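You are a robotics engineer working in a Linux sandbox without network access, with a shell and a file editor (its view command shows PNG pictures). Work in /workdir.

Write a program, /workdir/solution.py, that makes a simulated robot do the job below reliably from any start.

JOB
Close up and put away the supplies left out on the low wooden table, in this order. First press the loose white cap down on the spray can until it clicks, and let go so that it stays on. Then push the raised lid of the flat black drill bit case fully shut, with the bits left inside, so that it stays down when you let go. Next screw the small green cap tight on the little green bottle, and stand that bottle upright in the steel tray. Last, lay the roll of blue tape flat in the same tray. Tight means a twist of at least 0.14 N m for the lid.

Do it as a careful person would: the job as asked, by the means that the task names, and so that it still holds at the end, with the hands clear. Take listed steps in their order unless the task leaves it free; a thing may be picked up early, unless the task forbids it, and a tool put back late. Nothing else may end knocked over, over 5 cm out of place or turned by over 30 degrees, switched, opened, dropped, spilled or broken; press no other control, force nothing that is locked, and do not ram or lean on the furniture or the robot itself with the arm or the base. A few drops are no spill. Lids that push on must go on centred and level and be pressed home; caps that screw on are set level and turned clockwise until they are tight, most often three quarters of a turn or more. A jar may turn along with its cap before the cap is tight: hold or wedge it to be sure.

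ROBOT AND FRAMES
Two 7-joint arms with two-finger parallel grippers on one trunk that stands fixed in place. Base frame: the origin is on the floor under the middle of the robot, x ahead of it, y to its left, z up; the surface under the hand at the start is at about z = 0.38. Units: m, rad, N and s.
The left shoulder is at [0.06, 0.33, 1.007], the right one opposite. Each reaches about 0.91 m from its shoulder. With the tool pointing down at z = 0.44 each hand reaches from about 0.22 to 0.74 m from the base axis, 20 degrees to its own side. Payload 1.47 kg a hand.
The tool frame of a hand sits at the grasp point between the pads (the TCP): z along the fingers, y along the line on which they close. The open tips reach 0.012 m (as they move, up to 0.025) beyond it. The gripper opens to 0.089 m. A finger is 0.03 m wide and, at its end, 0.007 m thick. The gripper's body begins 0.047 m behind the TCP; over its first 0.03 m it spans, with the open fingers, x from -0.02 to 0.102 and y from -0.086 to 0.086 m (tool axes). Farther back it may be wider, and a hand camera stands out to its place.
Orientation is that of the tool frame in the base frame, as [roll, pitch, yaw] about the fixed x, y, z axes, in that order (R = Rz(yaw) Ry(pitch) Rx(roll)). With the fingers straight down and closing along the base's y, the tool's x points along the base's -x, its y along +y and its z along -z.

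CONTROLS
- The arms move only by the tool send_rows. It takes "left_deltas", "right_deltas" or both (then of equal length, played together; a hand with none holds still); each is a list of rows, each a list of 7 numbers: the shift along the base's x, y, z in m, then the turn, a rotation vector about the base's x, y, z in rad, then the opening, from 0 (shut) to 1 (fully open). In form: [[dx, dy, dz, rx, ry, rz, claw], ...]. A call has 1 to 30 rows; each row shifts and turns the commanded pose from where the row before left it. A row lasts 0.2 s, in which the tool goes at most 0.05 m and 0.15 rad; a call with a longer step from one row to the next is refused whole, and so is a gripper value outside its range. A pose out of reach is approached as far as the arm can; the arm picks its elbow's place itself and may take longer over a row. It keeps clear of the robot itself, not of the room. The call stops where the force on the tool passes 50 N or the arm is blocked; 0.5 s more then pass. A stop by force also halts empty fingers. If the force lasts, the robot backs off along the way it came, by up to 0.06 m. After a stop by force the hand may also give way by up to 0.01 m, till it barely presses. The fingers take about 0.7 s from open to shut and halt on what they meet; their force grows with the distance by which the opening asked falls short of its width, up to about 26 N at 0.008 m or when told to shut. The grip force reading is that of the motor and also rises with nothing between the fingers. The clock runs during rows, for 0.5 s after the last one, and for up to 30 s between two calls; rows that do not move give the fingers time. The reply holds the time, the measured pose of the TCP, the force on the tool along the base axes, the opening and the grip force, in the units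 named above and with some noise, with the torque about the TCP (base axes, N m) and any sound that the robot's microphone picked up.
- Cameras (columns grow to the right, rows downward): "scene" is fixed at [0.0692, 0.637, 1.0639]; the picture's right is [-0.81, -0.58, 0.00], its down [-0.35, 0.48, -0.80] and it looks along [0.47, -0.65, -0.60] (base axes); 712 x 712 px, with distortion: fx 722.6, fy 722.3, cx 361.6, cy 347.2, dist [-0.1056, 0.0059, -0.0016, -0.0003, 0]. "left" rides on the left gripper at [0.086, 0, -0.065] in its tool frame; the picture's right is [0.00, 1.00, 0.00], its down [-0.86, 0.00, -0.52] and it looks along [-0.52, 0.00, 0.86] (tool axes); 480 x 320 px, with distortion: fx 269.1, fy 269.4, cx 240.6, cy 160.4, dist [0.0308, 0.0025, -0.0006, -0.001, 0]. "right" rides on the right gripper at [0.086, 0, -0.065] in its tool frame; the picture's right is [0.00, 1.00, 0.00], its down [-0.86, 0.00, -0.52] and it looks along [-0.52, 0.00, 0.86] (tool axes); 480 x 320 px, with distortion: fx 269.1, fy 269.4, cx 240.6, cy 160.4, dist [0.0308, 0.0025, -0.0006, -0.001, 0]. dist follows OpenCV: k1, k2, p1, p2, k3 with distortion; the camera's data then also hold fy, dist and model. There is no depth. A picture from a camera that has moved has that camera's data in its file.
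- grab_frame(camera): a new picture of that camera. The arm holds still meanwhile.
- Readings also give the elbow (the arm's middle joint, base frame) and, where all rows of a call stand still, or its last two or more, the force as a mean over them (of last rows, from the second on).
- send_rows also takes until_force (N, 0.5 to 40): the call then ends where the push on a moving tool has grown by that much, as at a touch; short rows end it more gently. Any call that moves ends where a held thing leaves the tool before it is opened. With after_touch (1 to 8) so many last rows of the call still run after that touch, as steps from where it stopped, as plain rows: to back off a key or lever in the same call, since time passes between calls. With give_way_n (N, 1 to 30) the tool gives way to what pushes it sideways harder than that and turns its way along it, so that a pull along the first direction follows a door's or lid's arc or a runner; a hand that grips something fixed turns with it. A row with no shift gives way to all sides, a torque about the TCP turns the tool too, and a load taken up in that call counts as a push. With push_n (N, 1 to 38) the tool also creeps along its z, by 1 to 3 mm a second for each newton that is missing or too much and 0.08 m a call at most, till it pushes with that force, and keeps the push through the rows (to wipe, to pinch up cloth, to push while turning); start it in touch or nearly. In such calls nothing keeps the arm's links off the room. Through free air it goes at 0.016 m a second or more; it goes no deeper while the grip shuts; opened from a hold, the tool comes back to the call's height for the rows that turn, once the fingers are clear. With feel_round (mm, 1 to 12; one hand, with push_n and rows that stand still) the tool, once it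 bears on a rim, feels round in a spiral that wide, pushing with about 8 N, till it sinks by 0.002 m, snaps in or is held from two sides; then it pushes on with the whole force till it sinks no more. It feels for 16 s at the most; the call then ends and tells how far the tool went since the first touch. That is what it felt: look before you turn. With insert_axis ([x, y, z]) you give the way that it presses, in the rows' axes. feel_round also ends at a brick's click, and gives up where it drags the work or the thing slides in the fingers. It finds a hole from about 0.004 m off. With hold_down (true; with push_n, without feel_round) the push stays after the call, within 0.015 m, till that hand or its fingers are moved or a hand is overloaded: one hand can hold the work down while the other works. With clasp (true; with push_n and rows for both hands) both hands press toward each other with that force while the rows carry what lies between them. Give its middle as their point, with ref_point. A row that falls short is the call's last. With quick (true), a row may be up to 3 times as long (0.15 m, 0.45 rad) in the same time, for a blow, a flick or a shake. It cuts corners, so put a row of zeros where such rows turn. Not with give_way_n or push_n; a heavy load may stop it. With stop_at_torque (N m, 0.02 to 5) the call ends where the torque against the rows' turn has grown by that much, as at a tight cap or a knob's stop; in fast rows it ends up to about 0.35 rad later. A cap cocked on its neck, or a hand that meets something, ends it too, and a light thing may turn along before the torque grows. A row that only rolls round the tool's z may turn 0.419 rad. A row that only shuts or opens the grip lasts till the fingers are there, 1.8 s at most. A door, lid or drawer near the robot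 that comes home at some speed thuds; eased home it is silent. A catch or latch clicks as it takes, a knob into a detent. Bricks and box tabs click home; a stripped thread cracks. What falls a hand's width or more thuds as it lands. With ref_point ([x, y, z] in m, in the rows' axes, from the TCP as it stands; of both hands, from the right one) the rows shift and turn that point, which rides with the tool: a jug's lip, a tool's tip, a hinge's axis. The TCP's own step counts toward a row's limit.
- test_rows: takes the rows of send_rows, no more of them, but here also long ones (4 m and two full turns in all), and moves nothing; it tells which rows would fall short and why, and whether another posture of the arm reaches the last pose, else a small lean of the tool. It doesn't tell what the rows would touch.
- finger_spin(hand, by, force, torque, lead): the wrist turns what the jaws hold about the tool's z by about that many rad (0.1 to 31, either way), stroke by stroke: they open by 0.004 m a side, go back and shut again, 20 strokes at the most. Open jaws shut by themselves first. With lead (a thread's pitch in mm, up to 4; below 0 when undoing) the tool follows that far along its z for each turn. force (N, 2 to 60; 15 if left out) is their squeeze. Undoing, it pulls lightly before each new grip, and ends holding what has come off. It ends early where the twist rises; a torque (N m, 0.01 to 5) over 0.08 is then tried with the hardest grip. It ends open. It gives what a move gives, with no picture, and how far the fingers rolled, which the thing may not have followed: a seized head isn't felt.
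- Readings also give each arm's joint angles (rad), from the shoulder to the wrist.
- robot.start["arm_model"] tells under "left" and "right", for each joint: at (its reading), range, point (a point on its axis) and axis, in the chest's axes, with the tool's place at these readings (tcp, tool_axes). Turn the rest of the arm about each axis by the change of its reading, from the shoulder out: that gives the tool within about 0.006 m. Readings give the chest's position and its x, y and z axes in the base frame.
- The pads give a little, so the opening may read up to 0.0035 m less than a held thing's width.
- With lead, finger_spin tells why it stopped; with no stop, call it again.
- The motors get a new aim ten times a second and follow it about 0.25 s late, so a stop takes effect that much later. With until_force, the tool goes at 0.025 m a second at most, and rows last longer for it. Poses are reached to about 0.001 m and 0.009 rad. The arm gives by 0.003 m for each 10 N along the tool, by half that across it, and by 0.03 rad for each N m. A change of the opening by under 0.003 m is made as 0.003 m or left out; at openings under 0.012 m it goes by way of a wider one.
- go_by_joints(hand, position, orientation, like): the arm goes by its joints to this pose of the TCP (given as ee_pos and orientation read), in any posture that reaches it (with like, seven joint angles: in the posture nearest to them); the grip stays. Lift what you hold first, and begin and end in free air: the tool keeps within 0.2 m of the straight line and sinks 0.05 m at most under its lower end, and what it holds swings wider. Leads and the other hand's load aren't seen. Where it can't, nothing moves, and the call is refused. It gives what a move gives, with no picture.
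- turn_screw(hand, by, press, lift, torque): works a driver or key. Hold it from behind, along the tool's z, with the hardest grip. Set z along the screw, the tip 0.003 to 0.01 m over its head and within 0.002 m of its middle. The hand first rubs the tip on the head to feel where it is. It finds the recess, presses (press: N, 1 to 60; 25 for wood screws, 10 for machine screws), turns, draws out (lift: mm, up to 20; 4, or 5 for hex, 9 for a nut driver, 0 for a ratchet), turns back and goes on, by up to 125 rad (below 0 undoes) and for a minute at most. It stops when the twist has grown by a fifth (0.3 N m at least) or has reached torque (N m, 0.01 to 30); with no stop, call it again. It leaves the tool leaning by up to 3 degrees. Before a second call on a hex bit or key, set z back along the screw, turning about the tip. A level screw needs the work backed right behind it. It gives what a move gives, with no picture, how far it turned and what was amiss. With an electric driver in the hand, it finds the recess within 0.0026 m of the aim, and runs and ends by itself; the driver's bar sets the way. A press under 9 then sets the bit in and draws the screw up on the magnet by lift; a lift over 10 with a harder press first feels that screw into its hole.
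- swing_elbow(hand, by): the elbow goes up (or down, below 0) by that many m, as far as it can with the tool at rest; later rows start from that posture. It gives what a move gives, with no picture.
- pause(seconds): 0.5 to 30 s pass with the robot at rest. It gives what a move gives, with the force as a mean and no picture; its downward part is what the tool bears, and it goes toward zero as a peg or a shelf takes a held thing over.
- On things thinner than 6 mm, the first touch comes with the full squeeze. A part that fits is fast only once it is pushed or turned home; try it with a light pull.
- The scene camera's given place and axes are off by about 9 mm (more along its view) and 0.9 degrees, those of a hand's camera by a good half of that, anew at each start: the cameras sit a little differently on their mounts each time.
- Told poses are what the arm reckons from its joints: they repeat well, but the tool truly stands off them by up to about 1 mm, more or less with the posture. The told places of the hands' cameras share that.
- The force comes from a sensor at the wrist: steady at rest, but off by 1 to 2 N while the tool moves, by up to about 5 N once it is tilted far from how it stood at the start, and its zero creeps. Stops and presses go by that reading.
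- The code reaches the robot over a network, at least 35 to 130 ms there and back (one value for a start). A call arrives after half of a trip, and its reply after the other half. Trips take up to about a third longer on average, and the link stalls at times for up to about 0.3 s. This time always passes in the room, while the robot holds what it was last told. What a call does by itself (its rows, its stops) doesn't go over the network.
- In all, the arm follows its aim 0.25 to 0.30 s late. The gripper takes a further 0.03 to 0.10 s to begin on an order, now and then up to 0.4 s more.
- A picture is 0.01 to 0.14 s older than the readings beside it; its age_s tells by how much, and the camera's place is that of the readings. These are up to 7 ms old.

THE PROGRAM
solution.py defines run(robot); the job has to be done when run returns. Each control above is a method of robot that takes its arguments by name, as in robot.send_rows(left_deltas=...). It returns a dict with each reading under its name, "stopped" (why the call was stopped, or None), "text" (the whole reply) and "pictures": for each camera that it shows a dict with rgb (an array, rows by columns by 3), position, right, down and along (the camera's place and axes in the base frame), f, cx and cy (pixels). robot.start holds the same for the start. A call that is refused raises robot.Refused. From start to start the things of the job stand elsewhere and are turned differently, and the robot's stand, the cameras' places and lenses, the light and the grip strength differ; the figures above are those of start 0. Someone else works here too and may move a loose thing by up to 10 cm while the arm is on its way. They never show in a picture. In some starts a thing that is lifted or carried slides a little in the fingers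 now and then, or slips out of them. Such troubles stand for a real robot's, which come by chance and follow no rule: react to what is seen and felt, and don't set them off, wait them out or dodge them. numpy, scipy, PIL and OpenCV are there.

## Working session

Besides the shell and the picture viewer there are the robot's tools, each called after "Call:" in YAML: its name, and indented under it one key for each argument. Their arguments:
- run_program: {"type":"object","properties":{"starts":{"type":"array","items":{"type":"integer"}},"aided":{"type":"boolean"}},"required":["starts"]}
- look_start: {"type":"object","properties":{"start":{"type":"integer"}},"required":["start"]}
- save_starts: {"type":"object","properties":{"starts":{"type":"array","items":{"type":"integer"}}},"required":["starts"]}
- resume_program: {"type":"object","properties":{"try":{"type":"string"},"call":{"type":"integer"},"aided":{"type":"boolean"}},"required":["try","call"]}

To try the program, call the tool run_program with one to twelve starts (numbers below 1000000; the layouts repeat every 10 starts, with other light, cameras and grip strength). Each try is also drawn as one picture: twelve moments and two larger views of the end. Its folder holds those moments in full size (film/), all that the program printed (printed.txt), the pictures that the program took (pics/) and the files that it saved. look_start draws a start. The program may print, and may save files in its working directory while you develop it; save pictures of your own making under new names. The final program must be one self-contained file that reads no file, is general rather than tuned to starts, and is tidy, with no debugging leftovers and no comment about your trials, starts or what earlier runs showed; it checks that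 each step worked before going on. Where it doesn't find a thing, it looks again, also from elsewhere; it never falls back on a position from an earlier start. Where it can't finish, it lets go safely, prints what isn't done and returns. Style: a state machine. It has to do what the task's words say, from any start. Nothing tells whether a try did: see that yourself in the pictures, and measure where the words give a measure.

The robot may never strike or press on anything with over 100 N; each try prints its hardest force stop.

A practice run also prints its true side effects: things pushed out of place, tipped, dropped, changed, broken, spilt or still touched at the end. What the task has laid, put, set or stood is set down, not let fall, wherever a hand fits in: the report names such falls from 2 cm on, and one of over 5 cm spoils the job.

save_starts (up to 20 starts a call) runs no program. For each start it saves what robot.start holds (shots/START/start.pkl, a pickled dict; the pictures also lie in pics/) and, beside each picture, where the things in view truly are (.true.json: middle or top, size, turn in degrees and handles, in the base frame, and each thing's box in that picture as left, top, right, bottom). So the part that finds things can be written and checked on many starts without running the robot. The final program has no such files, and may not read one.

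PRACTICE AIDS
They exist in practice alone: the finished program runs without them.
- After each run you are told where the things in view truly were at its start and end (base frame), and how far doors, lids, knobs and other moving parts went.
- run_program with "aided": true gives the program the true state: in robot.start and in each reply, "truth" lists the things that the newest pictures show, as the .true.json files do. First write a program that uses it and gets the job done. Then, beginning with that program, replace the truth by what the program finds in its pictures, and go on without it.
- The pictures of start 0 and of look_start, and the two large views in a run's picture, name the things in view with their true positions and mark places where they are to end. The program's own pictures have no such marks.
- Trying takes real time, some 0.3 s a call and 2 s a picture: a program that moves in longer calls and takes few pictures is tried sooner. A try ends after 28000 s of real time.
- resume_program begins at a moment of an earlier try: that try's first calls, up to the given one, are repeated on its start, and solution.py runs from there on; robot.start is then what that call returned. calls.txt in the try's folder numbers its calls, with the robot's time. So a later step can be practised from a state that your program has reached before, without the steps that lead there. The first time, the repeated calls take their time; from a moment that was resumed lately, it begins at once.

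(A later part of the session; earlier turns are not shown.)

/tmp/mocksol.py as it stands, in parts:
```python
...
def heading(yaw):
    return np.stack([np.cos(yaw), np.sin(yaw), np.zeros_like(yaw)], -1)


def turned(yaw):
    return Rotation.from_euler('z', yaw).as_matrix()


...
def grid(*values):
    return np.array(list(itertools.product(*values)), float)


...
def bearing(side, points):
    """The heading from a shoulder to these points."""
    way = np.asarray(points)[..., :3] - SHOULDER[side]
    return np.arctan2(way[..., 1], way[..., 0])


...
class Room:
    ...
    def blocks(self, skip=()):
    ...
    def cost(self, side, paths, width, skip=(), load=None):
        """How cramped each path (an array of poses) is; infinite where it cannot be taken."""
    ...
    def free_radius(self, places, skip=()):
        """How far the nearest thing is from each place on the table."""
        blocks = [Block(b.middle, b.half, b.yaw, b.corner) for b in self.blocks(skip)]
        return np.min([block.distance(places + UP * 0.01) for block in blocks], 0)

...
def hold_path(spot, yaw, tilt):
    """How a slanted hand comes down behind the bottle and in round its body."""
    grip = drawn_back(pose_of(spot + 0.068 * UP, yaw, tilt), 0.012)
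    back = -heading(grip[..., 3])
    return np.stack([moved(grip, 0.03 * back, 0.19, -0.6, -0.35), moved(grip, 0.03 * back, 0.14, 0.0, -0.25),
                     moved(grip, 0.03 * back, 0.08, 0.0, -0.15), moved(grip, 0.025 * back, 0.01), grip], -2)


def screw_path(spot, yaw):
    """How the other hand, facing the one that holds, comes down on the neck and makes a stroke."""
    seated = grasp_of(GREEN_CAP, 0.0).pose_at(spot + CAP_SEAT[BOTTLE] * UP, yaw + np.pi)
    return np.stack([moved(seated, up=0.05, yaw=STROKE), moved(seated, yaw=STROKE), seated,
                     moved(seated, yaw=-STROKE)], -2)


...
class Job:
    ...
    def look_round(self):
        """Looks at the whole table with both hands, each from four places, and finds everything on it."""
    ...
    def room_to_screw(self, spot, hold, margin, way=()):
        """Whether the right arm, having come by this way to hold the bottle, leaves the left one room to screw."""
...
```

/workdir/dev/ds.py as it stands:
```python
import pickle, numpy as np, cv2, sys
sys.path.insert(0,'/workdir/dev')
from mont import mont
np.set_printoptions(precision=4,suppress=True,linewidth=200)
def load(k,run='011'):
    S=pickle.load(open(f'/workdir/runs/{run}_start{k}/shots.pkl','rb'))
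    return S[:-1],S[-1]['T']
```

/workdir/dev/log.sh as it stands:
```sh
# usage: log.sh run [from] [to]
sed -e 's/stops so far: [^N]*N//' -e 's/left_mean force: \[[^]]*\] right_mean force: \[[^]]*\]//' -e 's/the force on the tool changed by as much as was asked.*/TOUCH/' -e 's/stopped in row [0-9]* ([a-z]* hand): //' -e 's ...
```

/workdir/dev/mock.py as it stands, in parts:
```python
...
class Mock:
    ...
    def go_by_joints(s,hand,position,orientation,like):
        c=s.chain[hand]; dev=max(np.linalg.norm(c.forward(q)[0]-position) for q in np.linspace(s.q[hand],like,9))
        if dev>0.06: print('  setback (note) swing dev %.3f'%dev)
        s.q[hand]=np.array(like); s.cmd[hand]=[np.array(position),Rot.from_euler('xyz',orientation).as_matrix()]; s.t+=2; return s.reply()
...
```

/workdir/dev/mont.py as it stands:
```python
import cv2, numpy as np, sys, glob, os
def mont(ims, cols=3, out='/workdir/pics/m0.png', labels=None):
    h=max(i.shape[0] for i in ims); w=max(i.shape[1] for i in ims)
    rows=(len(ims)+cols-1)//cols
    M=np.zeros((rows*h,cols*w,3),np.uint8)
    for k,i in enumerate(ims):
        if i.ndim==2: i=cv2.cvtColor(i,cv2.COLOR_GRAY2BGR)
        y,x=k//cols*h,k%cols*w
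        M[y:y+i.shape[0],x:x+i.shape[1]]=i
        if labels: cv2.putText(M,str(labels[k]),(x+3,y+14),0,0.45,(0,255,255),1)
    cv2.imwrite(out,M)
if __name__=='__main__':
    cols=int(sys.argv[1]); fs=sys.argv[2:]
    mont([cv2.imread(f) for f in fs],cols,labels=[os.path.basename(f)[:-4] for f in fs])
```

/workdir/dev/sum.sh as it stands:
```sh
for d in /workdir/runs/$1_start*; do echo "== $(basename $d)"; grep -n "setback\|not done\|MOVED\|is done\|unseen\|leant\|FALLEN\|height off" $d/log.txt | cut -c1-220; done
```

```bash
cd /workdir/dev; cat /tmp/mk.txt; sh sum.sh 037 2>&1 | grep -v "^==" | sort | uniq -c | sort -rn | head -0; for s in 70 78 85 87; do echo $s; grep -n "setback" ../runs/037_start$s/log.txt | head -4; done; sh log.sh 037_start78 128 160 | cut -c1-190; echo; sh log.sh 037_start85 120 150 | cut -c1-190
```

```text
70
362:  setback (note) relay tape
383:  setback: no clear way to the tape
78
125:  setback: there is no room to hold the bottle
184:  setback: there is no room to hold the bottle
242:  setback: there is no room to hold the bottle
299:  setback: there is no room to hold the bottle
85
130:  setback: there is no room to hold the bottle
192:  setback: there is no room to hold the bottle
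251:  setback: there is no room to hold the bottle
308:  setback: there is no room to hold the bottle
87
381:  setback: the tape is not in the tray
128 r 141.4 [0.4734,-0.1726,0.5287] yaw -0.45 tilt 0.30 F [-0.2,-0.6,0.4] Tz 0.03 o 0.0884 q [0.2,1.0,0.2,2.0,-1.9,0.3,-0.6]
129 l 142.2 [0.392,0.102,0.7812] yaw -0.06 tilt 0.01 F [0.5,0.3,-0.2] Tz 0.01 o 0.0888 q [0.1,0.2,0.4,2.5,-0.1,0.5,-2.5]
130 r 143.6 [0.4745,-0.1728,0.6405] yaw -0.45 tilt 0.31 F [-0.3,-0.5,0.3] Tz 0.02 o 0.0884 q [0.1,0.7,0.2,2.2,-1.6,0.3,-0.9]
131 r 146.0 [0.3916,-0.4596,0.7805] yaw -0.92 tilt 0.01 F [0.3,-0.8,0.4] Tz 0.0 o 0.0884 q [-0.9,0.0,0.6,2.7,-0.0,0.5,-2.6]
132 r 146.8 [0.3916,-0.4592,0.7802] yaw -0.92 tilt 0.01 F [0.4,-0.4,0.2] Tz 0.0 o 0.0884 q [-0.9,0.0,0.6,2.7,-0.0,0.5,-2.6]
133 survey
134 l 148.0 [0.4221,0.0106,0.7607] yaw -0.18 tilt 0.01 F [0.7,0.5,-0.2] Tz 0.01 o 0.0888 q [0.3,0.4,0.4,2.2,-0.3,0.6,-2.4]
135 take up [ 0.298  0.433  0.417  2.18  -0.302  0.59  -2.382] [ 0.2199  0.5428  0.5     2.0098 -0.2095  0.8353 -2.4857]
136 l 149.1 [0.4205,0.0082,0.7595] yaw -0.18 tilt 0.20 F [0.3,0.2,-0.1] Tz 0.0 o 0.0888 q [0.2,0.6,0.5,2.0,-0.2,0.8,-2.5]
137 l 149.9 [0.4195,0.0085,0.7607] yaw -0.18 tilt 0.20 F [0.2,0.6,0.2] Tz 0.01 o 0.0888 q [0.2,0.5,0.5,2.0,-0.2,0.8,-2.5]
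138 look 18
139 r 151.1 [0.4214,-0.3643,0.7605] yaw -0.65 tilt 0.01 F [0.0,-0.1,0.0] Tz 0.0 o 0.0884 q [-0.8,0.1,0.6,2.6,-0.2,0.4,-2.4]
140 take up [-0.759  0.131  0.63   2.637 -0.211  0.403 -2.431] [-0.6552  0.2087  0.5     2.4875 -0.0089  0.647  -2.6409]
141 r 152.2 [0.4203,-0.3652,0.7607] yaw -0.65 tilt 0.20 F [0.1,-0.2,0.2] Tz -0.01 o 0.0884 q [-0.7,0.2,0.5,2.5,-0.0,0.6,-2.6]
142 r 153.1 [0.4195,-0.3661,0.7595] yaw -0.65 tilt 0.20 F [0.0,-0.2,0.2] Tz -0.01 o 0.0884 q [-0.7,0.2,0.5,2.5,-0.0,0.6,-2.6]
143 look 19
144 r 154.4 [0.389,-0.4607,0.7798] yaw -0.92 tilt 0.01 F [-0.2,0.1,0.2] Tz 0.0 o 0.0884 q [-0.8,0.0,0.4,2.7,-0.0,0.5,-2.6]
145 try left cost 0.23 [ 0.55   0.145  0.74  -0.011 -0.05 ]
146 l 156.1 [0.5495,0.1447,0.7404] yaw -0.01 tilt 0.05 F [0.1,-0.2,-0.1] Tz 0.0 o 0.0888 q [0.0,0.6,0.4,2.0,-0.3,0.7,-2.6]
147 look 20
148 try left cost 0.65 [ 0.45    0.105   0.74    1.5767 -0.3   ]
149 l 159.6 [0.4502,0.1045,0.7404] yaw 1.57 tilt 0.30 F [0.7,-0.2,-0.2] Tz -0.03 o 0.0888 q [0.0,0.4,0.4,2.4,0.4,0.3,-1.5]
150 look 21
151 try left cost 0.48 [ 0.55   0.145  0.74   3.439 -0.1  ]
152 l 163.9 [0.5503,0.1457,0.7412] yaw -2.85 tilt 0.11 F [0.2,0.3,-0.2] Tz 0.01 o 0.0888 q [0.9,0.6,-0.5,2.1,0.4,0.5,0.4]
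153 look 22
154 l 169.5 [0.452,0.0421,0.7553] yaw 0.72 tilt 0.18 F [0.4,0.0,-0.4] Tz 0.0 o 0.0888 q [0.3,0.5,0.3,2.1,0.1,0.6,-1.9]
155 l 171.6 [0.419,0.0077,0.7592] yaw -0.18 tilt 0.20 F [0.7,0.4,-0.3] Tz 0.01 o 0.0888 q [0.3,0.5,0.4,2.0,-0.1,0.8,-2.5]
156 l 173.1 [0.3896,0.1001,0.7798] yaw -0.06 tilt 0.01 F [0.7,0.4,0.1] Tz 0.01 o 0.0888 q [0.2,0.2,0.4,2.5,-0.1,0.5,-2.5]
157 try right cost 0.40 [ 0.33   -0.335   0.74   -0.5685 -0.2   ]
158 r 174.5 [0.329,-0.3355,0.7399] yaw -0.57 tilt 0.20 F [0.2,0.0,0.1] Tz 0.0 o 0.0884 q [-0.6,0.0,0.5,2.8,0.2,0.5,-2.8]
159 look 23
160 try right cost 1.86 [ 0.39   -0.135   0.74   -1.5663 -0.3   ]

120 l 135.7 [0.504,0.0965,0.4902] yaw -0.00 tilt 0.15 F [0.1,-0.1,-0.9] Tz -0.01 o 0.0 q [0.4,1.2,-0.0,1.8,-0.9,0.0,-1.8]
121 l 136.7 [0.4894,0.0615,0.5331] yaw -0.00 tilt 0.15 F [0.0,0.5,-0.8] Tz -0.01 o 0.0 q [0.5,1.1,0.0,1.9,-0.9,0.1,-1.8]
122 l 138.1 [0.4895,0.0614,0.5333] yaw -0.00 tilt 0.15 F [0.0,0.1,-0.9] Tz -0.02 o 0.0888 q [0.5,1.1,0.0,1.9,-0.9,0.1,-1.8]
123 look 17
124 SEE drill bit case reach 0.012 [0.512  0.0592 0.38  ] yaw 0.00 closed [0.77 1.   0.53 0.23 0.37 0.3  0.25 0.26 0.86 0.38 0.2  0.12 0.05 0.2  0.41] err [0.  1.2]
125 stage bottle
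126 hold [ 0.4596 -0.0606  0.38   -0.3067  0.87  ] cost 9.10 rank 46
127 hold [ 0.5796  0.0794  0.38   -0.0076  0.87  ] cost 11.56 rank 62
128 hold [ 0.4596 -0.0406  0.38   -0.2731  0.87  ] cost 12.15 rank 66
129 hold [ 0.4396 -0.0606  0.38   -0.2827  0.87  ] cost 12.42 rank 67
130 setback: there is no room to hold the bottle
131 recover
132 l 142.2 [0.4895,0.0614,0.5333] yaw -0.00 tilt 0.15 F [-0.1,0.1,-0.7] Tz -0.01 o 0.0888 q [0.5,1.1,0.0,1.9,-0.9,0.1,-1.8]
133 r 142.9 [0.3896,-0.1998,0.7795] yaw -0.17 tilt 0.00 F [0.0,0.1,-0.4] Tz 0.01 o 0.0888 q [-0.4,0.0,0.7,2.7,-0.0,0.5,-2.6]
134 l 144.2 [0.4879,0.0624,0.639] yaw -0.00 tilt 0.15 F [-0.3,0.2,-0.9] Tz -0.01 o 0.0888 q [0.3,0.8,0.2,2.1,-0.9,0.2,-1.9]
135 l 146.4 [0.3887,0.3207,0.7798] yaw 0.51 tilt 0.00 F [0.0,0.2,-0.6] Tz -0.01 o 0.0888 q [-0.5,-0.1,0.6,2.8,0.1,0.4,-2.7]
136 l 147.2 [0.389,0.3205,0.7797] yaw 0.51 tilt 0.00 F [-0.1,0.0,-0.5] Tz -0.01 o 0.0888 q [-0.5,-0.1,0.6,2.8,0.1,0.4,-2.7]
137 r 148.0 [0.3896,-0.1998,0.7795] yaw -0.17 tilt 0.00 F [0.1,0.1,-0.3] Tz 0.0 o 0.0888 q [-0.4,0.0,0.7,2.7,-0.0,0.5,-2.6]
138 survey
139 l 149.2 [0.42,0.2286,0.76] yaw 0.27 tilt 0.00 F [0.0,0.1,-0.5] Tz 0.0 o 0.0888 q [-0.4,0.2,0.6,2.6,-0.2,0.4,-2.4]
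140 take up [-0.384  0.169  0.621  2.592 -0.243  0.428 -2.417] [-0.2816  0.245   0.5     2.4413 -0.0369  0.6618 -2.6192]
141 l 150.2 [0.4202,0.2286,0.76] yaw 0.27 tilt 0.20 F [-0.2,0.2,-0.3] Tz 0.01 o 0.0888 q [-0.3,0.2,0.5,2.4,-0.0,0.7,-2.6]
142 l 151.0 [0.4201,0.2286,0.76] yaw 0.27 tilt 0.20 F [-0.3,0.2,-0.2] Tz 0.01 o 0.0888 q [-0.3,0.2,0.5,2.4,-0.0,0.7,-2.6]
143 look 18
144 r 152.3 [0.4199,-0.1033,0.7587] yaw 0.01 tilt 0.01 F [-0.1,0.4,-0.4] Tz 0.0 o 0.0888 q [-0.1,0.3,0.7,2.4,-0.4,0.5,-2.3]
145 take up [-0.141  0.342  0.667  2.393 -0.435  0.522 -2.271] [ 0.0206  0.3868  0.5     2.2457 -0.131   0.7348 -2.5429]
146 r 153.4 [0.4202,-0.1031,0.7602] yaw 0.01 tilt 0.20 F [-0.4,-0.3,-0.1] Tz 0.0 o 0.0888 q [0.0,0.4,0.5,2.2,-0.1,0.7,-2.5]
147 r 154.2 [0.4203,-0.1032,0.7601] yaw 0.01 tilt 0.20 F [-0.4,-0.3,-0.3] Tz 0.0 o 0.0888 q [0.0,0.4,0.5,2.2,-0.1,0.7,-2.5]
148 look 19
149 r 156.3 [0.3897,-0.1997,0.7799] yaw -0.18 tilt 0.00 F [0.0,-0.2,-0.2] Tz 0.01 o 0.0888 q [-0.1,0.0,0.5,2.7,-0.0,0.5,-2.6]
150 try left cost 0.24 [ 0.55   0.145  0.74  -0.011 -0.05 ]
```

```bash
cd /workdir/dev; for r in 025_start45 025_start48 026_start55 026_start58 027_start65 027_start68 036_start75 036_start78 037_start78 037_start85; do echo $r; grep "    hold \[" ../runs/$r/log.txt | head -5 | cut -c1-100; done; cat /tmp/mk.txt; wc -l /tmp/mk_0_120.out
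```

```text
025_start45
    hold [0.5829 0.1009 0.38   0.0143 0.87  ] cost 6.36 rank 18
    hold [ 0.4429 -0.0591  0.38    0.0908  0.96  ] cost 6.40 rank 20
    hold [ 0.5829  0.1009  0.38   -0.0607  0.87  ] cost 9.70 rank 40
    hold [0.5825 0.1014 0.38   0.1652 0.87  ] cost 5.13 rank 0
    hold [0.5825 0.1014 0.38   0.0902 0.87  ] cost 5.46 rank 2
025_start48
    hold [ 0.4609 -0.0505  0.38    0.0839  0.87  ] cost 2.90 rank 24
    hold [ 0.4609 -0.0505  0.38    0.0089  0.87  ] cost 3.19 rank 34
    hold [ 0.4591 -0.0512  0.38    0.1598  0.87  ] cost 2.80 rank 0
    hold [ 0.4591 -0.0512  0.38    0.0848  0.87  ] cost 2.82 rank 1
    hold [ 0.4591 -0.0512  0.38    0.0848  0.96  ] cost 3.06 rank 3
026_start55
    hold [ 0.4397 -0.0613  0.38    0.2409  0.96  ] cost 2.73 rank 3
    hold [0.5797 0.0987 0.38   0.0147 0.87  ] cost 6.05 rank 29
    hold [ 0.4597 -0.0613  0.38    0.0669  0.96  ] cost 9.79 rank 50
    hold [ 0.4597 -0.0613  0.38   -0.3081  0.87  ] cost 10.12 rank 54
    hold [ 0.4574 -0.0613  0.38    0.0696  0.96  ] cost 9.00 rank 8
026_start58
    hold [ 0.5619 -0.0904  0.38    0.1454  0.87  ] cost 4.53 rank 27
    hold [ 0.5819 -0.0904  0.38    0.1304  0.87  ] cost 4.91 rank 33
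    hold [ 0.5419 -0.0904  0.38    0.1614  0.87  ] cost 5.05 rank 36
    hold [ 0.5819 -0.0904  0.38    0.0554  0.87  ] cost 5.07 rank 38
    hold [ 0.5802 -0.0921  0.38    0.1289  0.87  ] cost 4.80 rank 0
027_start65
    hold [0.5809 0.0993 0.38   0.0143 0.87  ] cost 4.78 rank 11
    hold [ 0.5809  0.0993  0.38   -0.0607  0.87  ] cost 5.05 rank 16
    hold [0.5811 0.0988 0.38   0.0885 0.87  ] cost 4.66 rank 0
    hold [0.5811 0.0988 0.38   0.1635 0.87  ] cost 4.68 rank 1
    hold [0.5811 0.0988 0.38   0.0135 0.87  ] cost 4.80 rank 2
027_start68
    hold [ 0.5587 -0.0898  0.38    0.1489  0.87  ] cost 4.53 rank 29
    hold [ 0.4787 -0.0898  0.38    0.0709  0.87  ] cost 4.76 rank 32
    hold [ 0.5387 -0.0898  0.38    0.1651  0.87  ] cost 5.05 rank 35
    hold [ 0.5187 -0.0898  0.38    0.1824  0.87  ] cost 5.07 rank 37
    hold [ 0.4987 -0.0898  0.38    0.126   0.87  ] cost 5.21 rank 39
036_start75
    hold [0.5809 0.1    0.38   0.015  0.87  ] cost 4.94 rank 12
    hold [ 0.5809  0.1     0.38   -0.06    0.87  ] cost 5.19 rank 15
    hold [0.579  0.1003 0.38   0.1673 0.87  ] cost 4.67 rank 0
    hold [0.579  0.1003 0.38   0.0923 0.87  ] cost 4.68 rank 1
    hold [0.579  0.1003 0.38   0.0173 0.87  ] cost 4.83 rank 2
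036_start78
    hold [ 0.58   -0.0917  0.38    0.1298  0.87  ] cost 5.86 rank 20
    hold [ 0.56   -0.0917  0.38    0.1448  0.87  ] cost 6.68 rank 26
    hold [ 0.52   -0.0917  0.38    0.1781  0.87  ] cost 7.44 rank 29
    hold [ 0.54   -0.0917  0.38    0.1609  0.87  ] cost 8.28 rank 32
    hold [ 0.6    -0.0717  0.38    0.1462  0.87  ] cost 8.80 rank 35
037_start78
    hold [ 0.579  -0.0912  0.38    0.1313  0.87  ] cost 5.87 rank 21
    hold [ 0.559  -0.0912  0.38    0.1464  0.87  ] cost 6.98 rank 28
    hold [ 0.519  -0.0912  0.38    0.1798  0.87  ] cost 7.58 rank 29
    hold [ 0.539  -0.0912  0.38    0.1625  0.87  ] cost 8.68 rank 35
    hold [ 0.599  -0.0712  0.38    0.1477  0.87  ] cost 9.33 rank 39
037_start85
    hold [ 0.4596 -0.0606  0.38   -0.3067  0.87  ] cost 9.10 rank 46
    hold [ 0.5796  0.0794  0.38   -0.0076  0.87  ] cost 11.56 rank 62
    hold [ 0.4596 -0.0406  0.38   -0.2731  0.87  ] cost 12.15 rank 66
    hold [ 0.4396 -0.0606  0.38   -0.2827  0.87  ] cost 12.42 rank 67
    hold [ 0.4596 -0.0606  0.38   -0.3067  0.87  ] cost 9.17 rank 44
81 /tmp/mk_0_120.out
```

```bash
cd /workdir/dev; cat > t25.py <<'E'
import sys,numpy as np,io,contextlib,cv2,itertools,time
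import mock; from mock import S
from mont import mont
def setup(seed):
    m=mock.Mock(seed); J=S.Job(m)
    with contextlib.redirect_stdout(io.StringIO()): J.look_round()
    J.things.pop(S.WHITE_CAP); J.things[S.CAN].closed=True; J.things[S.CASE].lid=0; J.things[S.CASE].closed=True
    return J
def one(seed):
    J=setup(seed); room=J.room; K=700
    px=lambda p:(int(K*(0.45-p[1])),int(K*(0.85-p[0])))
    im=np.full((int(K*.7),int(K*.9),3),255,np.uint8)
    for b in room.blocks()[1:]:
        c=S.grid([-1,1],[-1,1],[0])[[0,1,3,2]]*b.half@S.turned(b.yaw).T+b.middle
        cv2.polylines(im,[np.int32([px(p) for p in c])],True,(0,0,0),1)
    cv2.polylines(im,[np.int32([px(p) for p in cv2.convexHull(np.float32(room.footprints)[:,:2].copy())[:,0]])],True,(255,0,255),1)
    spots=S.grid(np.arange(.26,.76,.025),np.arange(-.42,.42,.025),[S.TABLE]); d=room.wall[1]-spots@S.heading(room.wall[0])
    spots=spots[(d>.04)&(d<.41)&(room.free_radius(spots,[S.BOTTLE])>.037)]
    for spot in spots:
        rows=S.grid(np.arange(-0.9,-0.25,0.15),(0.87,0.96)); yaw=S.bearing('right',spot)+rows[:,0]; tilt=rows[:,1]; sp=np.tile(spot,(len(rows),1))
        a=room.cost('right',S.hold_path(sp,yaw,tilt),S.FULL,[S.BOTTLE]); b=room.cost('left',S.screw_path(sp,yaw),0.04,[S.BOTTLE,S.GREEN_CAP,'right'])
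        col=(200,200,200); r=2
        if np.isfinite(a).any(): col=(255,150,0); r=3
        ok=np.flatnonzero(np.isfinite(a+b))
        if len(ok):
            col=(0,0,255); r=4; n=sum(J.room_to_screw(spot,S.hold_path(spot,yaw[i],tilt[i]),0.22) for i in ok)
            if n: col=(0,170,0); r=3+min(n,5)
            elif any(J.room_to_screw(spot,S.hold_path(spot,yaw[i],tilt[i]),0.1) for i in ok): col=(0,220,220)
        cv2.circle(im,px(spot),r,col,-1)
    return im
if __name__=='__main__':
    from multiprocessing import Pool
    seeds=[int(x) for x in sys.argv[1:]]
    with Pool(2) as p: mont(p.map(one,seeds),3,labels=[str(s) for s in seeds])
E
sleep 200; cat /tmp/mk.txt; time OMP_NUM_THREADS=1 python3 t25.py 0 3 5 7 8 9 2>&1 | head
```

```text
real	0m59.221s
user	0m54.385s
sys	0m0.173s
```

View /workdir/pics/m0.png

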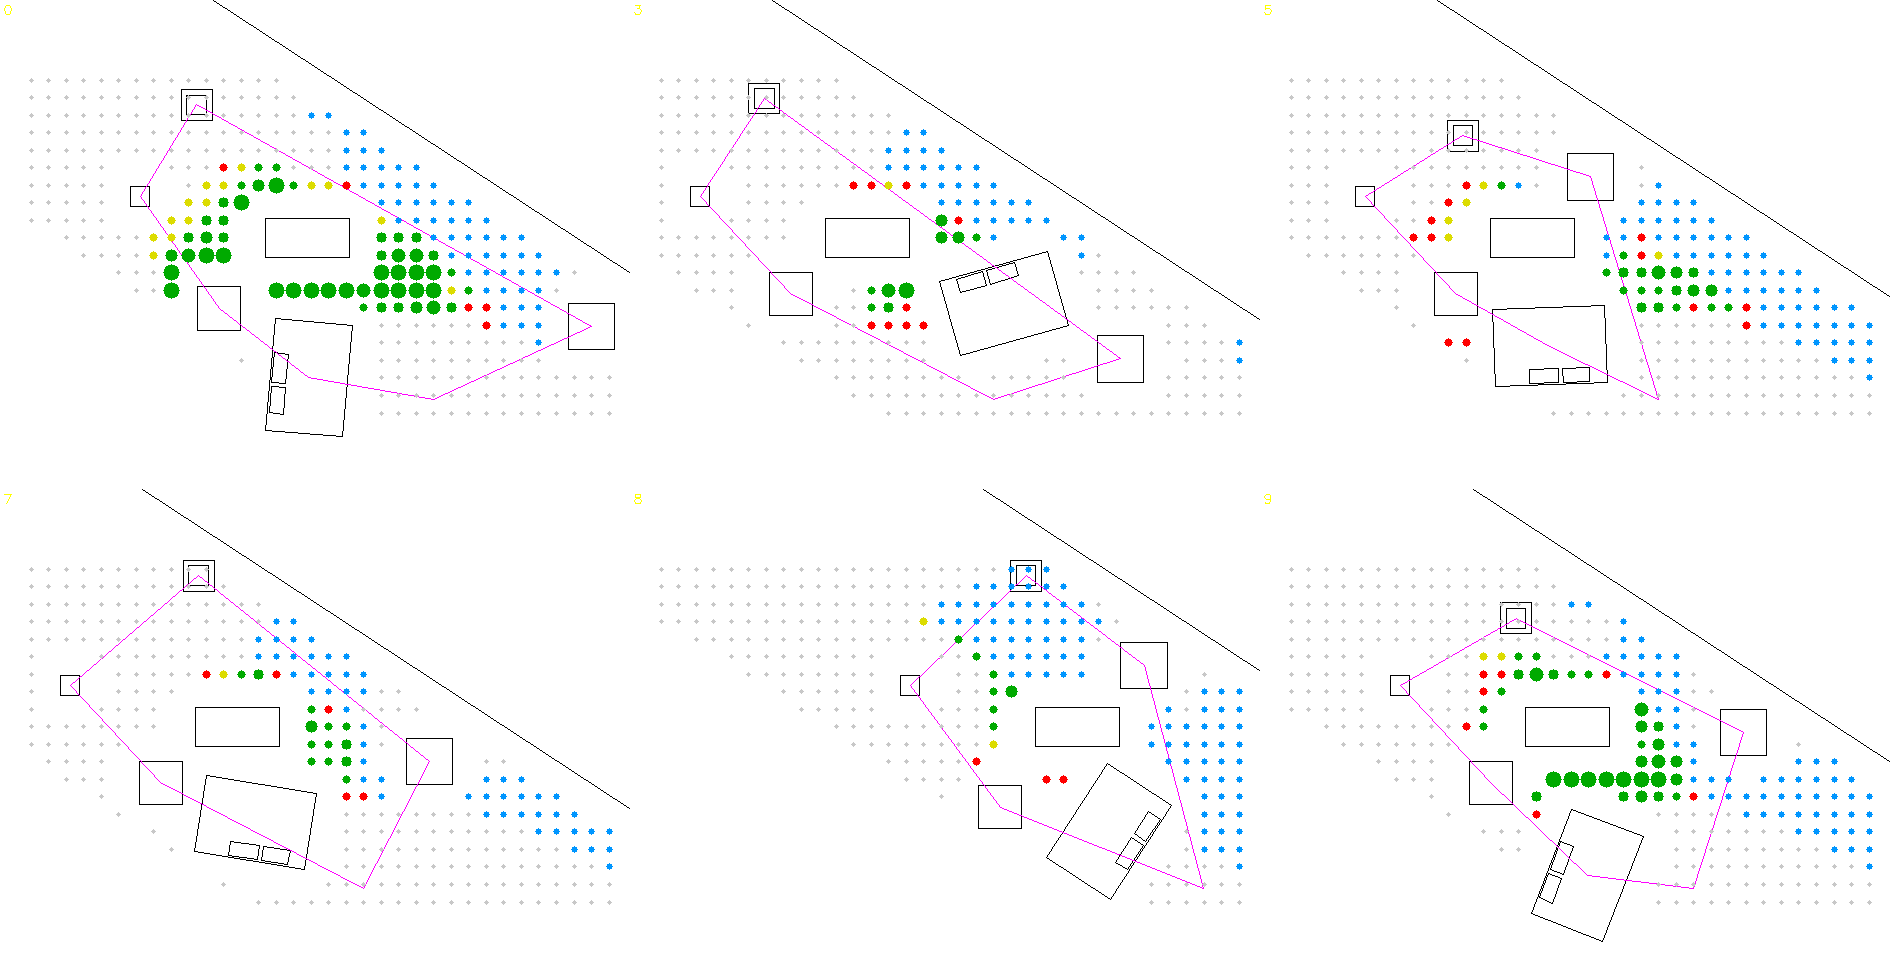

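```bash
cd /workdir/dev; sleep 120; cat /tmp/mk.txt; wc -l /tmp/mk_0_120.out; sed -E 's/ -?[0-9]+\.[0-9]+(r[0-9]+)?//g; s/setback \(note\) swing dev//; s/-?[0-9.]+,,\]//g' /tmp/mk_0_120.out | grep -E "FAIL|setback|Error" | cut -c1-220 | head -40; sh log.sh 037_start70 338 384 | cut -c1-170; sh log.sh 037_start87 366 382 | cut -c1-170
```

```text
115
10 DONE t=374 scoot=154@183 arms=37 calls=221 cpu=26 setback: no clear way to the spray can
25 DONE t=358 scoot=101@301 arms=48 calls=211 cpu=27 setback: no clear way to the spray can
27 DONE t=343 scoot=159@156 arms=69 calls=208 cpu=18 setback (note) relay tape
34 FAIL t=227 scoot=171@139 arms=61 calls=155 cpu=8 setback: the right hand finds no way back | setback: the right hand finds no way back | setback: the right hand finds no way back | setback: the right hand finds no way
43 DONE t=398 scoot=229@228 arms=34 calls=234 cpu=17 setback: the screwing hand cannot get ready
46 DONE t=370 scoot=105@222 arms=69 calls=225 cpu=35 setback: no clear way to the spray can
58 FAIL t=723 scoot=50@96 arms=155 calls=410 cpu=86 setback: no clear way to the green cap | setback: no clear way to the green cap | setback: no clear way to the green cap | setback: no clear way to the green cap | setb
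60 DONE t=310 scoot=141@129 arms=36 calls=183 cpu=29 setback (note) relay tape
64 DONE t=342 scoot=150@138 arms=32 calls=206 cpu=34 setback (note) relay tape | setback: no clear way to the tape
85 FAIL t=225 scoot=169@138 arms=75 calls=152 cpu=9 setback: the right hand finds no way back | setback: the right hand finds no way back | setback: the right hand finds no way back | setback: the right hand finds no way
86 DONE t=372 scoot=159@206 arms=31 calls=222 cpu=25 setback: no clear way to the spray can
109 FAIL t=514 scoot=233@55 arms=9000 calls=258 cpu=87 setback: no clear way to the spray can | setback: no clear way to the spray can | setback: no clear way to the spray can | setback: no clear way to the spray can | s
118 FAIL t=514 scoot=124@139 arms=9000 calls=248 cpu=118 setback: no clear way to the spray can | setback: no clear way to the spray can | setback: no clear way to the spray can | setback: no clear way to the spray can |
120 /tmp/mk_0_120.out
10 DONE t=374 scoot=154@183 arms=37 calls=221 cpu=26 setback: no clear way to the spray can
25 DONE t=358 scoot=101@301 arms=48 calls=211 cpu=27 setback: no clear way to the spray can
27 DONE t=343 scoot=159@156 arms=69 calls=208 cpu=18 setback (note) relay tape
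34 FAIL t=227 scoot=171@139 arms=61 calls=155 cpu=8 setback: the right hand finds no way back | setback: the right hand finds no way back | setback: the right hand finds no way back | setback: the right hand finds no way
43 DONE t=398 scoot=229@228 arms=34 calls=234 cpu=17 setback: the screwing hand cannot get ready
46 DONE t=370 scoot=105@222 arms=69 calls=225 cpu=35 setback: no clear way to the spray can
58 FAIL t=723 scoot=50@96 arms=155 calls=410 cpu=86 setback: no clear way to the green cap | setback: no clear way to the green cap | setback: no clear way to the green cap | setback: no clear way to the green cap | setb
60 DONE t=310 scoot=141@129 arms=36 calls=183 cpu=29 setback (note) relay tape
64 DONE t=342 scoot=150@138 arms=32 calls=206 cpu=34 setback (note) relay tape | setback: no clear way to the tape
85 FAIL t=225 scoot=169@138 arms=75 calls=152 cpu=9 setback: the right hand finds no way back | setback: the right hand finds no way back | setback: the right hand finds no way back | setback: the right hand finds no way
86 DONE t=372 scoot=159@206 arms=31 calls=222 cpu=25 setback: no clear way to the spray can
109 FAIL t=514 scoot=233@55 arms=9000 calls=258 cpu=87 setback: no clear way to the spray can | setback: no clear way to the spray can | setback: no clear way to the spray can | setback: no clear way to the spray can | s
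118 FAIL t=514 scoot=124@139 arms=9000 calls=248 cpu=118 setback: no clear way to the spray can | setback: no clear way to the spray can | setback: no clear way to the spray can | setback: no clear way to the spray can |
338 look 41
339 SEE tray reach 0.012 [0.311  0.0095 0.38  ] yaw 3.06  [0.57] err [-0.   0.5]
340 SEE bottle reach 0.012 [0.2652 0.0023 0.384 ]  closed [0.66 0.43 1.  ] err [-0.8  0.3]
341 stow tape
342 grasp left 0.0 cost 10.08 yaws 1.65 2.55 (np.float64(0.02),array([ 0.9, 1.4, 0. , 1.8, 0.5,-0. ,-0.2]))
343 grasp left 0.15 cost 10.27 yaws 1.8 2.1 (np.float64(0.0),array([ 1. , 1.4,-0.1, 1.7, 0.3, 0.2,-0.3]))
344 grasp left 0.3 cost 11.59 yaws 4.35 2.1 (np.float64(0.0),array([ 1. , 1.4,-0.1, 1.5, 0.2, 0.5,-0.2]))
345 grasp left 0.45 cost 13.25 yaws 4.2 2.1 (np.float64(0.0),array([ 1. , 1.5,-0.1, 1.3, 0.1, 0.8,-0.2]))
346 grasp left 0.6 cost 14.20 yaws 4.05 4.05 (np.float64(0.01),array([0.5,1.5,0.2,1.6,1.2,0.4,0.2]))
347 grasp right 0.0 cost 10.92 yaws -1.95 -3.75 (np.float64(0.12),array([ 1.1, 1.5,-0.1, 1.6, 1.2, 0.1, 0.6]))
348 grasp right 0.15 cost 11.06 yaws -4.5 -4.05 (np.float64(0.01),array([0.8,1.4,0.1,1.7,1. ,0. ,0.7]))
349 grasp right 0.3 cost 12.44 yaws -4.5 -4.2 (np.float64(0.0),array([ 0.5, 1.5, 0.4, 1.7, 1. ,-0.1, 0.6]))
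350 grasp right 0.45 cost 13.82 yaws 0.0 -2.1 (np.float64(0.0),array([ 1.2, 1.6,-0.3, 1.3, 0.5, 0.8,-0.4]))
351 grasp right 0.6 cost 15.40 yaws 0.0 -2.25 None
352 try left cost 10.08 [0.4086 0.1369 0.405  1.65   0.    ]
353 try left cost 10.19 [0.4086 0.1369 0.405  1.2    0.    ]
354 try left cost 10.26 [0.4086 0.1369 0.405  0.45   0.    ]
355 try left cost 10.27 [0.4091 0.1349 0.4054 1.8    0.15  ]
356 try left cost 10.39 [0.4086 0.1369 0.405  2.1    0.    ]
357 try left cost 10.45 [0.4066 0.1366 0.4054 0.15   0.15  ]
358 try left cost 10.46 [0.4086 0.1369 0.405  4.65   0.    ]
359 try left cost 10.48 [ 0.4086  0.1369  0.405  -0.      0.    ]
360 try left cost 10.50 [0.4086 0.1369 0.405  3.45   0.    ]
361 try left cost 10.52 [0.4086 0.1369 0.405  4.2    0.    ]
362 setback (note) relay tape
363 grasp left 0.0 cost 0.77 yaws 1.65 1.05 (np.float64(0.0),array([ 1.1, 1.5, 0. , 1.4,-0.1, 0.2,-0.9]))
364 grasp left 0.15 cost 2.02 yaws 1.65 1.65 (np.float64(0.0),array([ 0.7, 1.4,-0.1, 1.8,-0. , 0. ,-0.8]))
365 grasp left 0.3 cost 3.26 yaws -0.0 -0.15 (np.float64(0.01),array([ 1.2, 1.6,-0.2, 1.4,-0.5, 0.1,-1.6]))
366 grasp left 0.45 cost 4.33 yaws 4.2 -0.15 (np.float64(0.0),array([ 1.4, 1.6,-0.4, 1.4,-0.8, 0. ,-1.1]))
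367 grasp left 0.6 cost 5.09 yaws 4.35 4.35 (np.float64(0.0),array([0.2,1.4,0.1,1.7,1.3,0.5,0.1]))
368 grasp right 0.0 cost 1.65 yaws -1.8 -1.65 (np.float64(0.0),array([ 0.6, 1.4, 0.1, 2. , 0.2,-0.3,-1.1]))
369 grasp right 0.15 cost 2.52 yaws 0.3 0.6 (np.float64(0.01),array([ 0.8, 1.5,-0.3, 2. ,-0.5,-0.6,-2.4]))
370 grasp right 0.3 cost 3.65 yaws 0.15 -0.3 (np.float64(0.0),array([ 1.2, 1.5,-0.3, 2.1,-0.1,-0.5,-1.6]))
371 grasp right 0.45 cost 4.78 yaws 0.0 0.3 None
372 grasp right 0.6 cost 5.86 yaws 0.0 0.6 None
373 try left cost 0.77 [0.4086 0.1369 0.405  1.65   0.    ]
374 try left cost 0.82 [0.4086 0.1369 0.405  1.2    0.    ]
375 try left cost 0.87 [0.4086 0.1369 0.405  0.45   0.    ]
376 try left cost 1.09 [ 0.4086  0.1369  0.405  -0.      0.    ]
377 try left cost 1.12 [0.4086 0.1369 0.405  2.1    0.    ]
378 try left cost 1.25 [0.4086 0.1369 0.405  4.65   0.    ]
379 try left cost 1.29 [0.4086 0.1369 0.405  3.45   0.    ]
380 try left cost 1.31 [0.4086 0.1369 0.405  4.2    0.    ]
381 try left cost 1.32 [ 0.4086  0.1369  0.405  -0.45    0.    ]
382 try left cost 1.40 [0.4086 0.1369 0.405  3.     0.    ]
383 setback: no clear way to the tape
384 recover
366 SEE tray reach 0.012 [0.3734 0.0836 0.38  ] yaw 1.42  [0.72] err [-0.6 -1.4]
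367 l 333.6 [0.3776,0.1202,0.4399] yaw -2.24 tilt 0.00 F [-0.3,0.0,-0.2] Tz 0.01 o 0.0616 q [0.6,1.3,0.2,1.9,1.2,-0.2,0.4]
368 l 334.4 [0.3782,0.1187,0.4409] yaw -2.24 tilt 0.00 F [-0.2,-0.1,-0.4] Tz 0.01 o 0.0616 q [0.6,1.3,0.2,1.9,1.2,-0.2,0.4]
369 look 48
370 HELD tape 0.70 [ 0.1 -0.2  0.2] lean -0.00 true [-2.3 -0.8  1.1] tilt 0
371 SEE tray reach 0.008 [0.3732 0.0837 0.38  ] yaw 1.42  [0.68] err [-0.8 -1.3]
372 l 337.0 [0.3781,0.1186,0.4089] yaw -2.24 tilt 0.00 F [-0.3,0.1,0.7] Tz 0.02 o 0.0616 q [0.6,1.4,0.2,1.8,1.1,-0.2,0.4] TOUCH
373 lowered True height -1.4
374 l 338.0 [0.3781,0.1186,0.4088] yaw -2.24 tilt 0.00 F [-0.3,0.1,0.2] Tz 0.01 o 0.0689 q [0.6,1.4,0.2,1.8,1.1,-0.2,0.4]
375 l 339.1 [0.3771,0.1189,0.4787] yaw -2.24 tilt 0.00 F [-0.3,-0.3,0.2] Tz 0.01 o 0.0689 q [0.6,1.2,0.1,2.0,1.2,-0.1,0.4]
376 l 340.1 [0.3773,0.1188,0.4788] yaw -2.23 tilt 0.00 F [-0.3,0.0,0.2] Tz 0.02 o 0.0889 q [0.6,1.2,0.1,2.0,1.2,-0.1,0.4]
377 look 49
378 SEE tray reach 0.012 [0.3734 0.0827 0.38  ] yaw 1.42  [0.77] err [-0.6 -2.3]
379 SEE tape reach 0.012 [0.3777 0.1177 0.384 ]   [0.48] err [-0.3 -1.3]
380 SEE tape reach 0.15 [0.3777 0.1177 0.384 ]   [0.48] err [-0.3 -1.3]
381 setback: the tape is not in the tray
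382 recover
```

```bash
cd /workdir/dev; cat t14.py; for s in 109 118 10; do echo "== $s"; n=$(grep -n "setback: no" /tmp/mock$s.txt | head -1 | cut -d: -f1); sed -n "$((n-26)),${n}p" /tmp/mock$s.txt | sed 's/np.float64//; s/array//; s/F \[.*\] Tz [-0-9.]* //' | cut -c1-150; done
```

```text
import sys,io,contextlib,numpy as np
import mock; S=mock.S
seed=int(sys.argv[1]); what=sys.argv[2]
orig=S.Job.reach
def ttb(self,options,w):
    try: return orig(self,options,w)
    except S.Setback:
        sys.stdout=sys.__stdout__
        print('FAILED',w)
        for cost,arm,path in sorted((o for o in options if np.isfinite(o[0])),key=lambda o:o[0])[:2]:
            print('cost',cost,arm.side,arm.aim,path[0],arm.joints)
            for k,way in enumerate(self.routes(arm,path[0])):
                whole=[*way,*path[1:]]
                tr=arm.chain.follow(arm.joints,S.sampled([arm.aim,*whole],0.01),0.08)
                tr2=arm.chain.follow(arm.joints,S.sampled([arm.aim,*whole],0.01),-9)
                t,links=arm.trail(arm.joints,[arm.aim,*whole],self.room)
                o=self.other(arm)
                print(' way',np.round(way,2).tolist(),'follow',tr is not None,'trail',t is not None, None if t is None else S.link_gap(links,o.chain.links(o.joints)).min().round(3), None if tr2 is None else np.array([arm.chain.margins(q) for q in tr2]).min(0).round(2))
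        print({n:t.at for n,t in self.things.items()})
        raise SystemExit
S.Job.reach=ttb
sys.stdout=io.StringIO()
S.run(mock.Mock(seed))
== 109
    r 32.8 [0.49, -0.12, 0.74] yaw 3.14 tilt 0.10 o 0.0888 q [0.9, 0.4, -0.4, 2.3, 0.3, 0.4, 0.2] 
    r 38.1 [0.4254, -0.2174, 0.7585] yaw -0.49 tilt 0.19 o 0.0888 q [0.1, 0.2, 0.2, 2.4, 0.2, 0.6, -2.5] 
    r 39.0 [0.42, -0.2255, 0.76] yaw -0.27 tilt 0.20 o 0.0888 q [0.1, 0.2, 0.2, 2.4, 0.1, 0.7, -2.7] 
    take up [ 0.056  0.219  0.182  2.438  0.092  0.665 -2.714] [-0.2729  0.2461  0.5     2.4392 -0.0375  0.6627 -2.6179]
    r 41.0 [0.42, -0.2255, 0.76] yaw -0.27 tilt 0.20 o 0.0888 q [-0.3, 0.2, 0.5, 2.4, -0.0, 0.7, -2.6] 
    r 42.1 [0.39, -0.32, 0.78] yaw -0.52 tilt 0.00 o 0.0888 q [-0.4, -0.1, 0.4, 2.7, 0.1, 0.4, -2.6] 
fetch white cap
      grasp right 0.15 cost 2.84 yaws -2.85 -1.05 None
      grasp right 0.3 cost 2.35 yaws -2.85 -0.3 None
      grasp right 0.45 cost 3.24 yaws -2.85 -0.3 ((0.17), ([-0.1,  0.9,  0. ,  2.2, -2.9,  0.4, -0.1]))
      grasp right 0.6 cost 4.16 yaws -2.1 -0.45 ((0.17), ([-0. ,  0.9,  0. ,  2.3, -2.7,  0.6,  0. ]))
    try right cost 5.10 [ 0.2791 -0.1694  0.418  -2.85    0.45  ]
    r 46.8 [0.2791, -0.1694, 0.64] yaw -2.85 tilt 0.45 o 0.0888 q [0.0, 0.6, 0.4, 2.5, -0.4, 0.6, 0.5] 
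    r 48.1 [0.2791, -0.1694, 0.488] yaw -2.85 tilt 0.45 o 0.0888 q [0.2, 1.1, 0.2, 2.2, -0.5, 0.3, 0.6] 
    r 50.2 [0.2798, -0.1691, 0.453] yaw -2.85 tilt 0.45 o 0.0888 q [0.2, 1.3, 0.2, 2.1, -0.5, 0.3, 0.6] 
    r 52.3 [0.2781, -0.1713, 0.418] yaw -2.85 tilt 0.45 o 0.0888 q [0.3, 1.4, 0.2, 2.0, -0.5, 0.3, 0.5] 
    r 53.0 [0.2797, -0.1699, 0.418] yaw -2.85 tilt 0.45 o 0.0888 q [0.3, 1.4, 0.2, 2.0, -0.5, 0.3, 0.5] 
    r 53.7 [0.2797, -0.1699, 0.418] yaw -2.85 tilt 0.45 o 0.066 q [0.3, 1.4, 0.2, 2.0, -0.5, 0.3, 0.5] 
    in hand white cap change [ 0.0002  0.0002 -0.0001] tilt 0
    r 54.6 [0.2797, -0.1699, 0.443] yaw -2.85 tilt 0.45 o 0.066 q [0.2, 1.3, 0.2, 2.1, -0.5, 0.3, 0.6] 
    in hand white cap change [ 0.0002  0.0002 -0.0001] tilt 0
fit white cap
    try right cost 1.40 [ 0.4493 -0.3695  0.565  -0.9     0.45  ]
    try right cost 1.46 [ 0.4493 -0.3695  0.565  -0.3     0.45  ]
    try right cost 3.47 [ 0.4493 -0.3695  0.565   0.15    0.45  ]
    try right cost 4.73 [ 0.4493 -0.3695  0.565  -1.35    0.45  ]
  setback: no clear way to the spray can
== 118
    r 30.8 [0.49, -0.12, 0.74] yaw 3.14 tilt 0.10 o 0.0888 q [0.8, 0.4, -0.3, 2.3, 0.2, 0.4, 0.3] 
    r 35.5 [0.42, -0.4259, 0.76] yaw -0.81 tilt 0.20 o 0.0888 q [-0.3, 0.2, 0.0, 2.4, 0.2, 0.7, -2.8] 
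    take up [-0.32   0.21   0.02   2.446  0.151  0.666 -2.759] [-0.8162  0.2398  0.5     2.4477 -0.0327  0.6598 -2.6216]
    r 37.5 [0.42, -0.4259, 0.76] yaw -0.81 tilt 0.20 o 0.0888 q [-0.8, 0.2, 0.5, 2.4, -0.0, 0.7, -2.6] 
    r 38.6 [0.39, -0.46, 0.78] yaw -0.92 tilt 0.00 o 0.0888 q [-0.9, 0.0, 0.5, 2.7, -0.0, 0.5, -2.6] 
fetch white cap
      grasp right 0.15 cost 1.72 yaws -3.0 -1.05 ((0.0), ([-0.1,  1. , -0. ,  2. , -0.7,  0.1, -1.5]))
      grasp right 0.3 cost 1.60 yaws -3.15 -0.9 ((0.01), ([ 0. ,  1. , -0.2,  1.9, -1.3,  0.1, -1. ]))
      grasp right 0.45 cost 2.01 yaws -3.3 -0.9 ((0.1), ([-0.1,  1. ,  0. ,  1.9, -1.8,  0.4, -0.6]))
      grasp right 0.6 cost 2.39 yaws -4.35 -0.9 ((0.17), ([-0.2,  1. ,  0.2,  2. , -2. ,  0.6, -0.4]))
    try right cost 1.72 [ 0.2791 -0.3694  0.418  -3.      0.15  ]
    r 42.9 [0.2791, -0.3694, 0.64] yaw -3.00 tilt 0.15 o 0.0888 q [-0.1, 0.5, -0.2, 2.8, -0.7, -0.0, 0.2] 
    r 44.2 [0.2791, -0.3694, 0.488] yaw -3.00 tilt 0.15 o 0.0888 q [0.1, 1.2, -0.2, 2.5, -0.5, -0.4, 0.3] 
    r 46.3 [0.2798, -0.3691, 0.453] yaw -3.00 tilt 0.15 o 0.0888 q [0.1, 1.3, -0.2, 2.4, -0.5, -0.4, 0.3] 
    r 48.4 [0.2781, -0.3713, 0.418] yaw -3.00 tilt 0.15 o 0.0888 q [0.1, 1.4, -0.2, 2.3, -0.5, -0.4, 0.3] 
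    r 49.1 [0.2797, -0.3699, 0.418] yaw -3.00 tilt 0.15 o 0.0888 q [0.1, 1.4, -0.2, 2.3, -0.5, -0.4, 0.3] 
    r 49.8 [0.2797, -0.3699, 0.418] yaw -3.00 tilt 0.15 o 0.066 q [0.1, 1.4, -0.2, 2.3, -0.5, -0.4, 0.3] 
    in hand white cap change [ 0.0003  0.0001 -0.    ] tilt 0
    r 50.7 [0.2797, -0.3699, 0.443] yaw -3.00 tilt 0.15 o 0.066 q [0.1, 1.3, -0.2, 2.3, -0.5, -0.4, 0.3] 
    in hand white cap change [ 0.0003  0.0001 -0.    ] tilt 0
fit white cap
    try right cost 0.80 [ 0.5534 -0.3689  0.565  -1.05    0.15  ]
    try right cost 0.86 [ 0.5534 -0.3689  0.565  -0.6     0.15  ]
    try right cost 0.91 [ 0.5534 -0.3689  0.565  -0.15    0.15  ]
    try right cost 2.53 [ 0.5534 -0.3689  0.565  -1.5     0.15  ]
    try right cost 2.56 [ 0.5534 -0.3689  0.565   0.3     0.15  ]
  setback: no clear way to the spray can
== 10
    r 39.4 [0.42, -0.1989, 0.76] yaw -0.20 tilt 0.20 o 0.0888 q [0.1, 0.2, 0.2, 2.4, 0.1, 0.7, -2.7] 
    take up [ 0.102  0.24   0.203  2.409  0.078  0.674 -2.702] [-0.205   0.269   0.5     2.4091 -0.0543  0.6732 -2.6042]
    r 41.4 [0.42, -0.1989, 0.76] yaw -0.20 tilt 0.20 o 0.0888 q [-0.2, 0.3, 0.5, 2.4, -0.1, 0.7, -2.6] 
    r 42.1 [0.42, -0.1989, 0.76] yaw -0.20 tilt 0.20 o 0.0888 q [-0.2, 0.3, 0.5, 2.4, -0.1, 0.7, -2.6] 
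    r 43.2 [0.39, -0.3, 0.78] yaw -0.46 tilt 0.00 o 0.0888 q [-0.3, -0.1, 0.4, 2.7, 0.1, 0.4, -2.6] 
fetch white cap
      grasp right 0.0 cost 2.53 yaws -0.45 -1.05 ((0.01), ([-0.4,  0.9, -0.2,  2.5, -0.7, -0.2, -1.9]))
      grasp right 0.15 cost 1.53 yaws -2.55 -1.05 ((0.0), ([ 0.2,  1.1, -0.6,  2.5, -0.8, -0.6, -1.5]))
      grasp right 0.3 cost 1.84 yaws -2.7 -1.05 ((0.0), ([ 0.7,  1.5, -0.9,  2.5, -0.8, -1. , -1. ]))
      grasp right 0.45 cost 2.23 yaws -2.85 -1.35 None
      grasp right 0.6 cost 2.48 yaws -2.85 -1.35 ((0.2), ([-0.1,  0.9, -0.1,  2.4, -2.2,  0.6,  0.3]))
    try right cost 1.53 [ 0.2791 -0.1694  0.418  -2.55    0.15  ]
    r 47.5 [0.2791, -0.1694, 0.64] yaw -2.55 tilt 0.15 o 0.0888 q [0.4, 0.5, 0.1, 2.7, -0.5, 0.1, 0.4] 
    r 48.8 [0.2791, -0.1694, 0.488] yaw -2.55 tilt 0.15 o 0.0888 q [0.7, 1.1, -0.1, 2.4, -0.5, -0.2, 0.5] 
    r 50.9 [0.2798, -0.1691, 0.453] yaw -2.55 tilt 0.15 o 0.0888 q [0.7, 1.2, -0.1, 2.3, -0.5, -0.2, 0.5] 
    r 53.0 [0.2781, -0.1713, 0.418] yaw -2.55 tilt 0.15 o 0.0888 q [0.7, 1.4, -0.1, 2.2, -0.4, -0.3, 0.5] 
    r 53.7 [0.2797, -0.1699, 0.418] yaw -2.55 tilt 0.15 o 0.0888 q [0.7, 1.4, -0.1, 2.2, -0.5, -0.3, 0.5] 
    r 54.4 [0.2797, -0.1699, 0.418] yaw -2.55 tilt 0.15 o 0.066 q [0.7, 1.4, -0.1, 2.2, -0.5, -0.3, 0.5] 
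    in hand white cap change [ 0.0002  0.0002 -0.    ] tilt 0
    r 55.3 [0.2797, -0.1699, 0.443] yaw -2.55 tilt 0.15 o 0.066 q [0.7, 1.3, -0.1, 2.2, -0.5, -0.3, 0.5] 
    in hand white cap change [ 0.0002  0.0002 -0.    ] tilt 0
fit white cap
    try right cost 0.74 [ 0.3492 -0.4793  0.565  -1.05    0.15  ]
    try right cost 0.87 [ 0.3493 -0.4793  0.565  -0.6     0.15  ]
    try right cost 1.19 [ 0.3493 -0.4793  0.565  -0.15    0.15  ]
    try right cost 2.22 [ 0.3492 -0.4793  0.565  -1.5     0.15  ]
  setback: no clear way to the spray can
```

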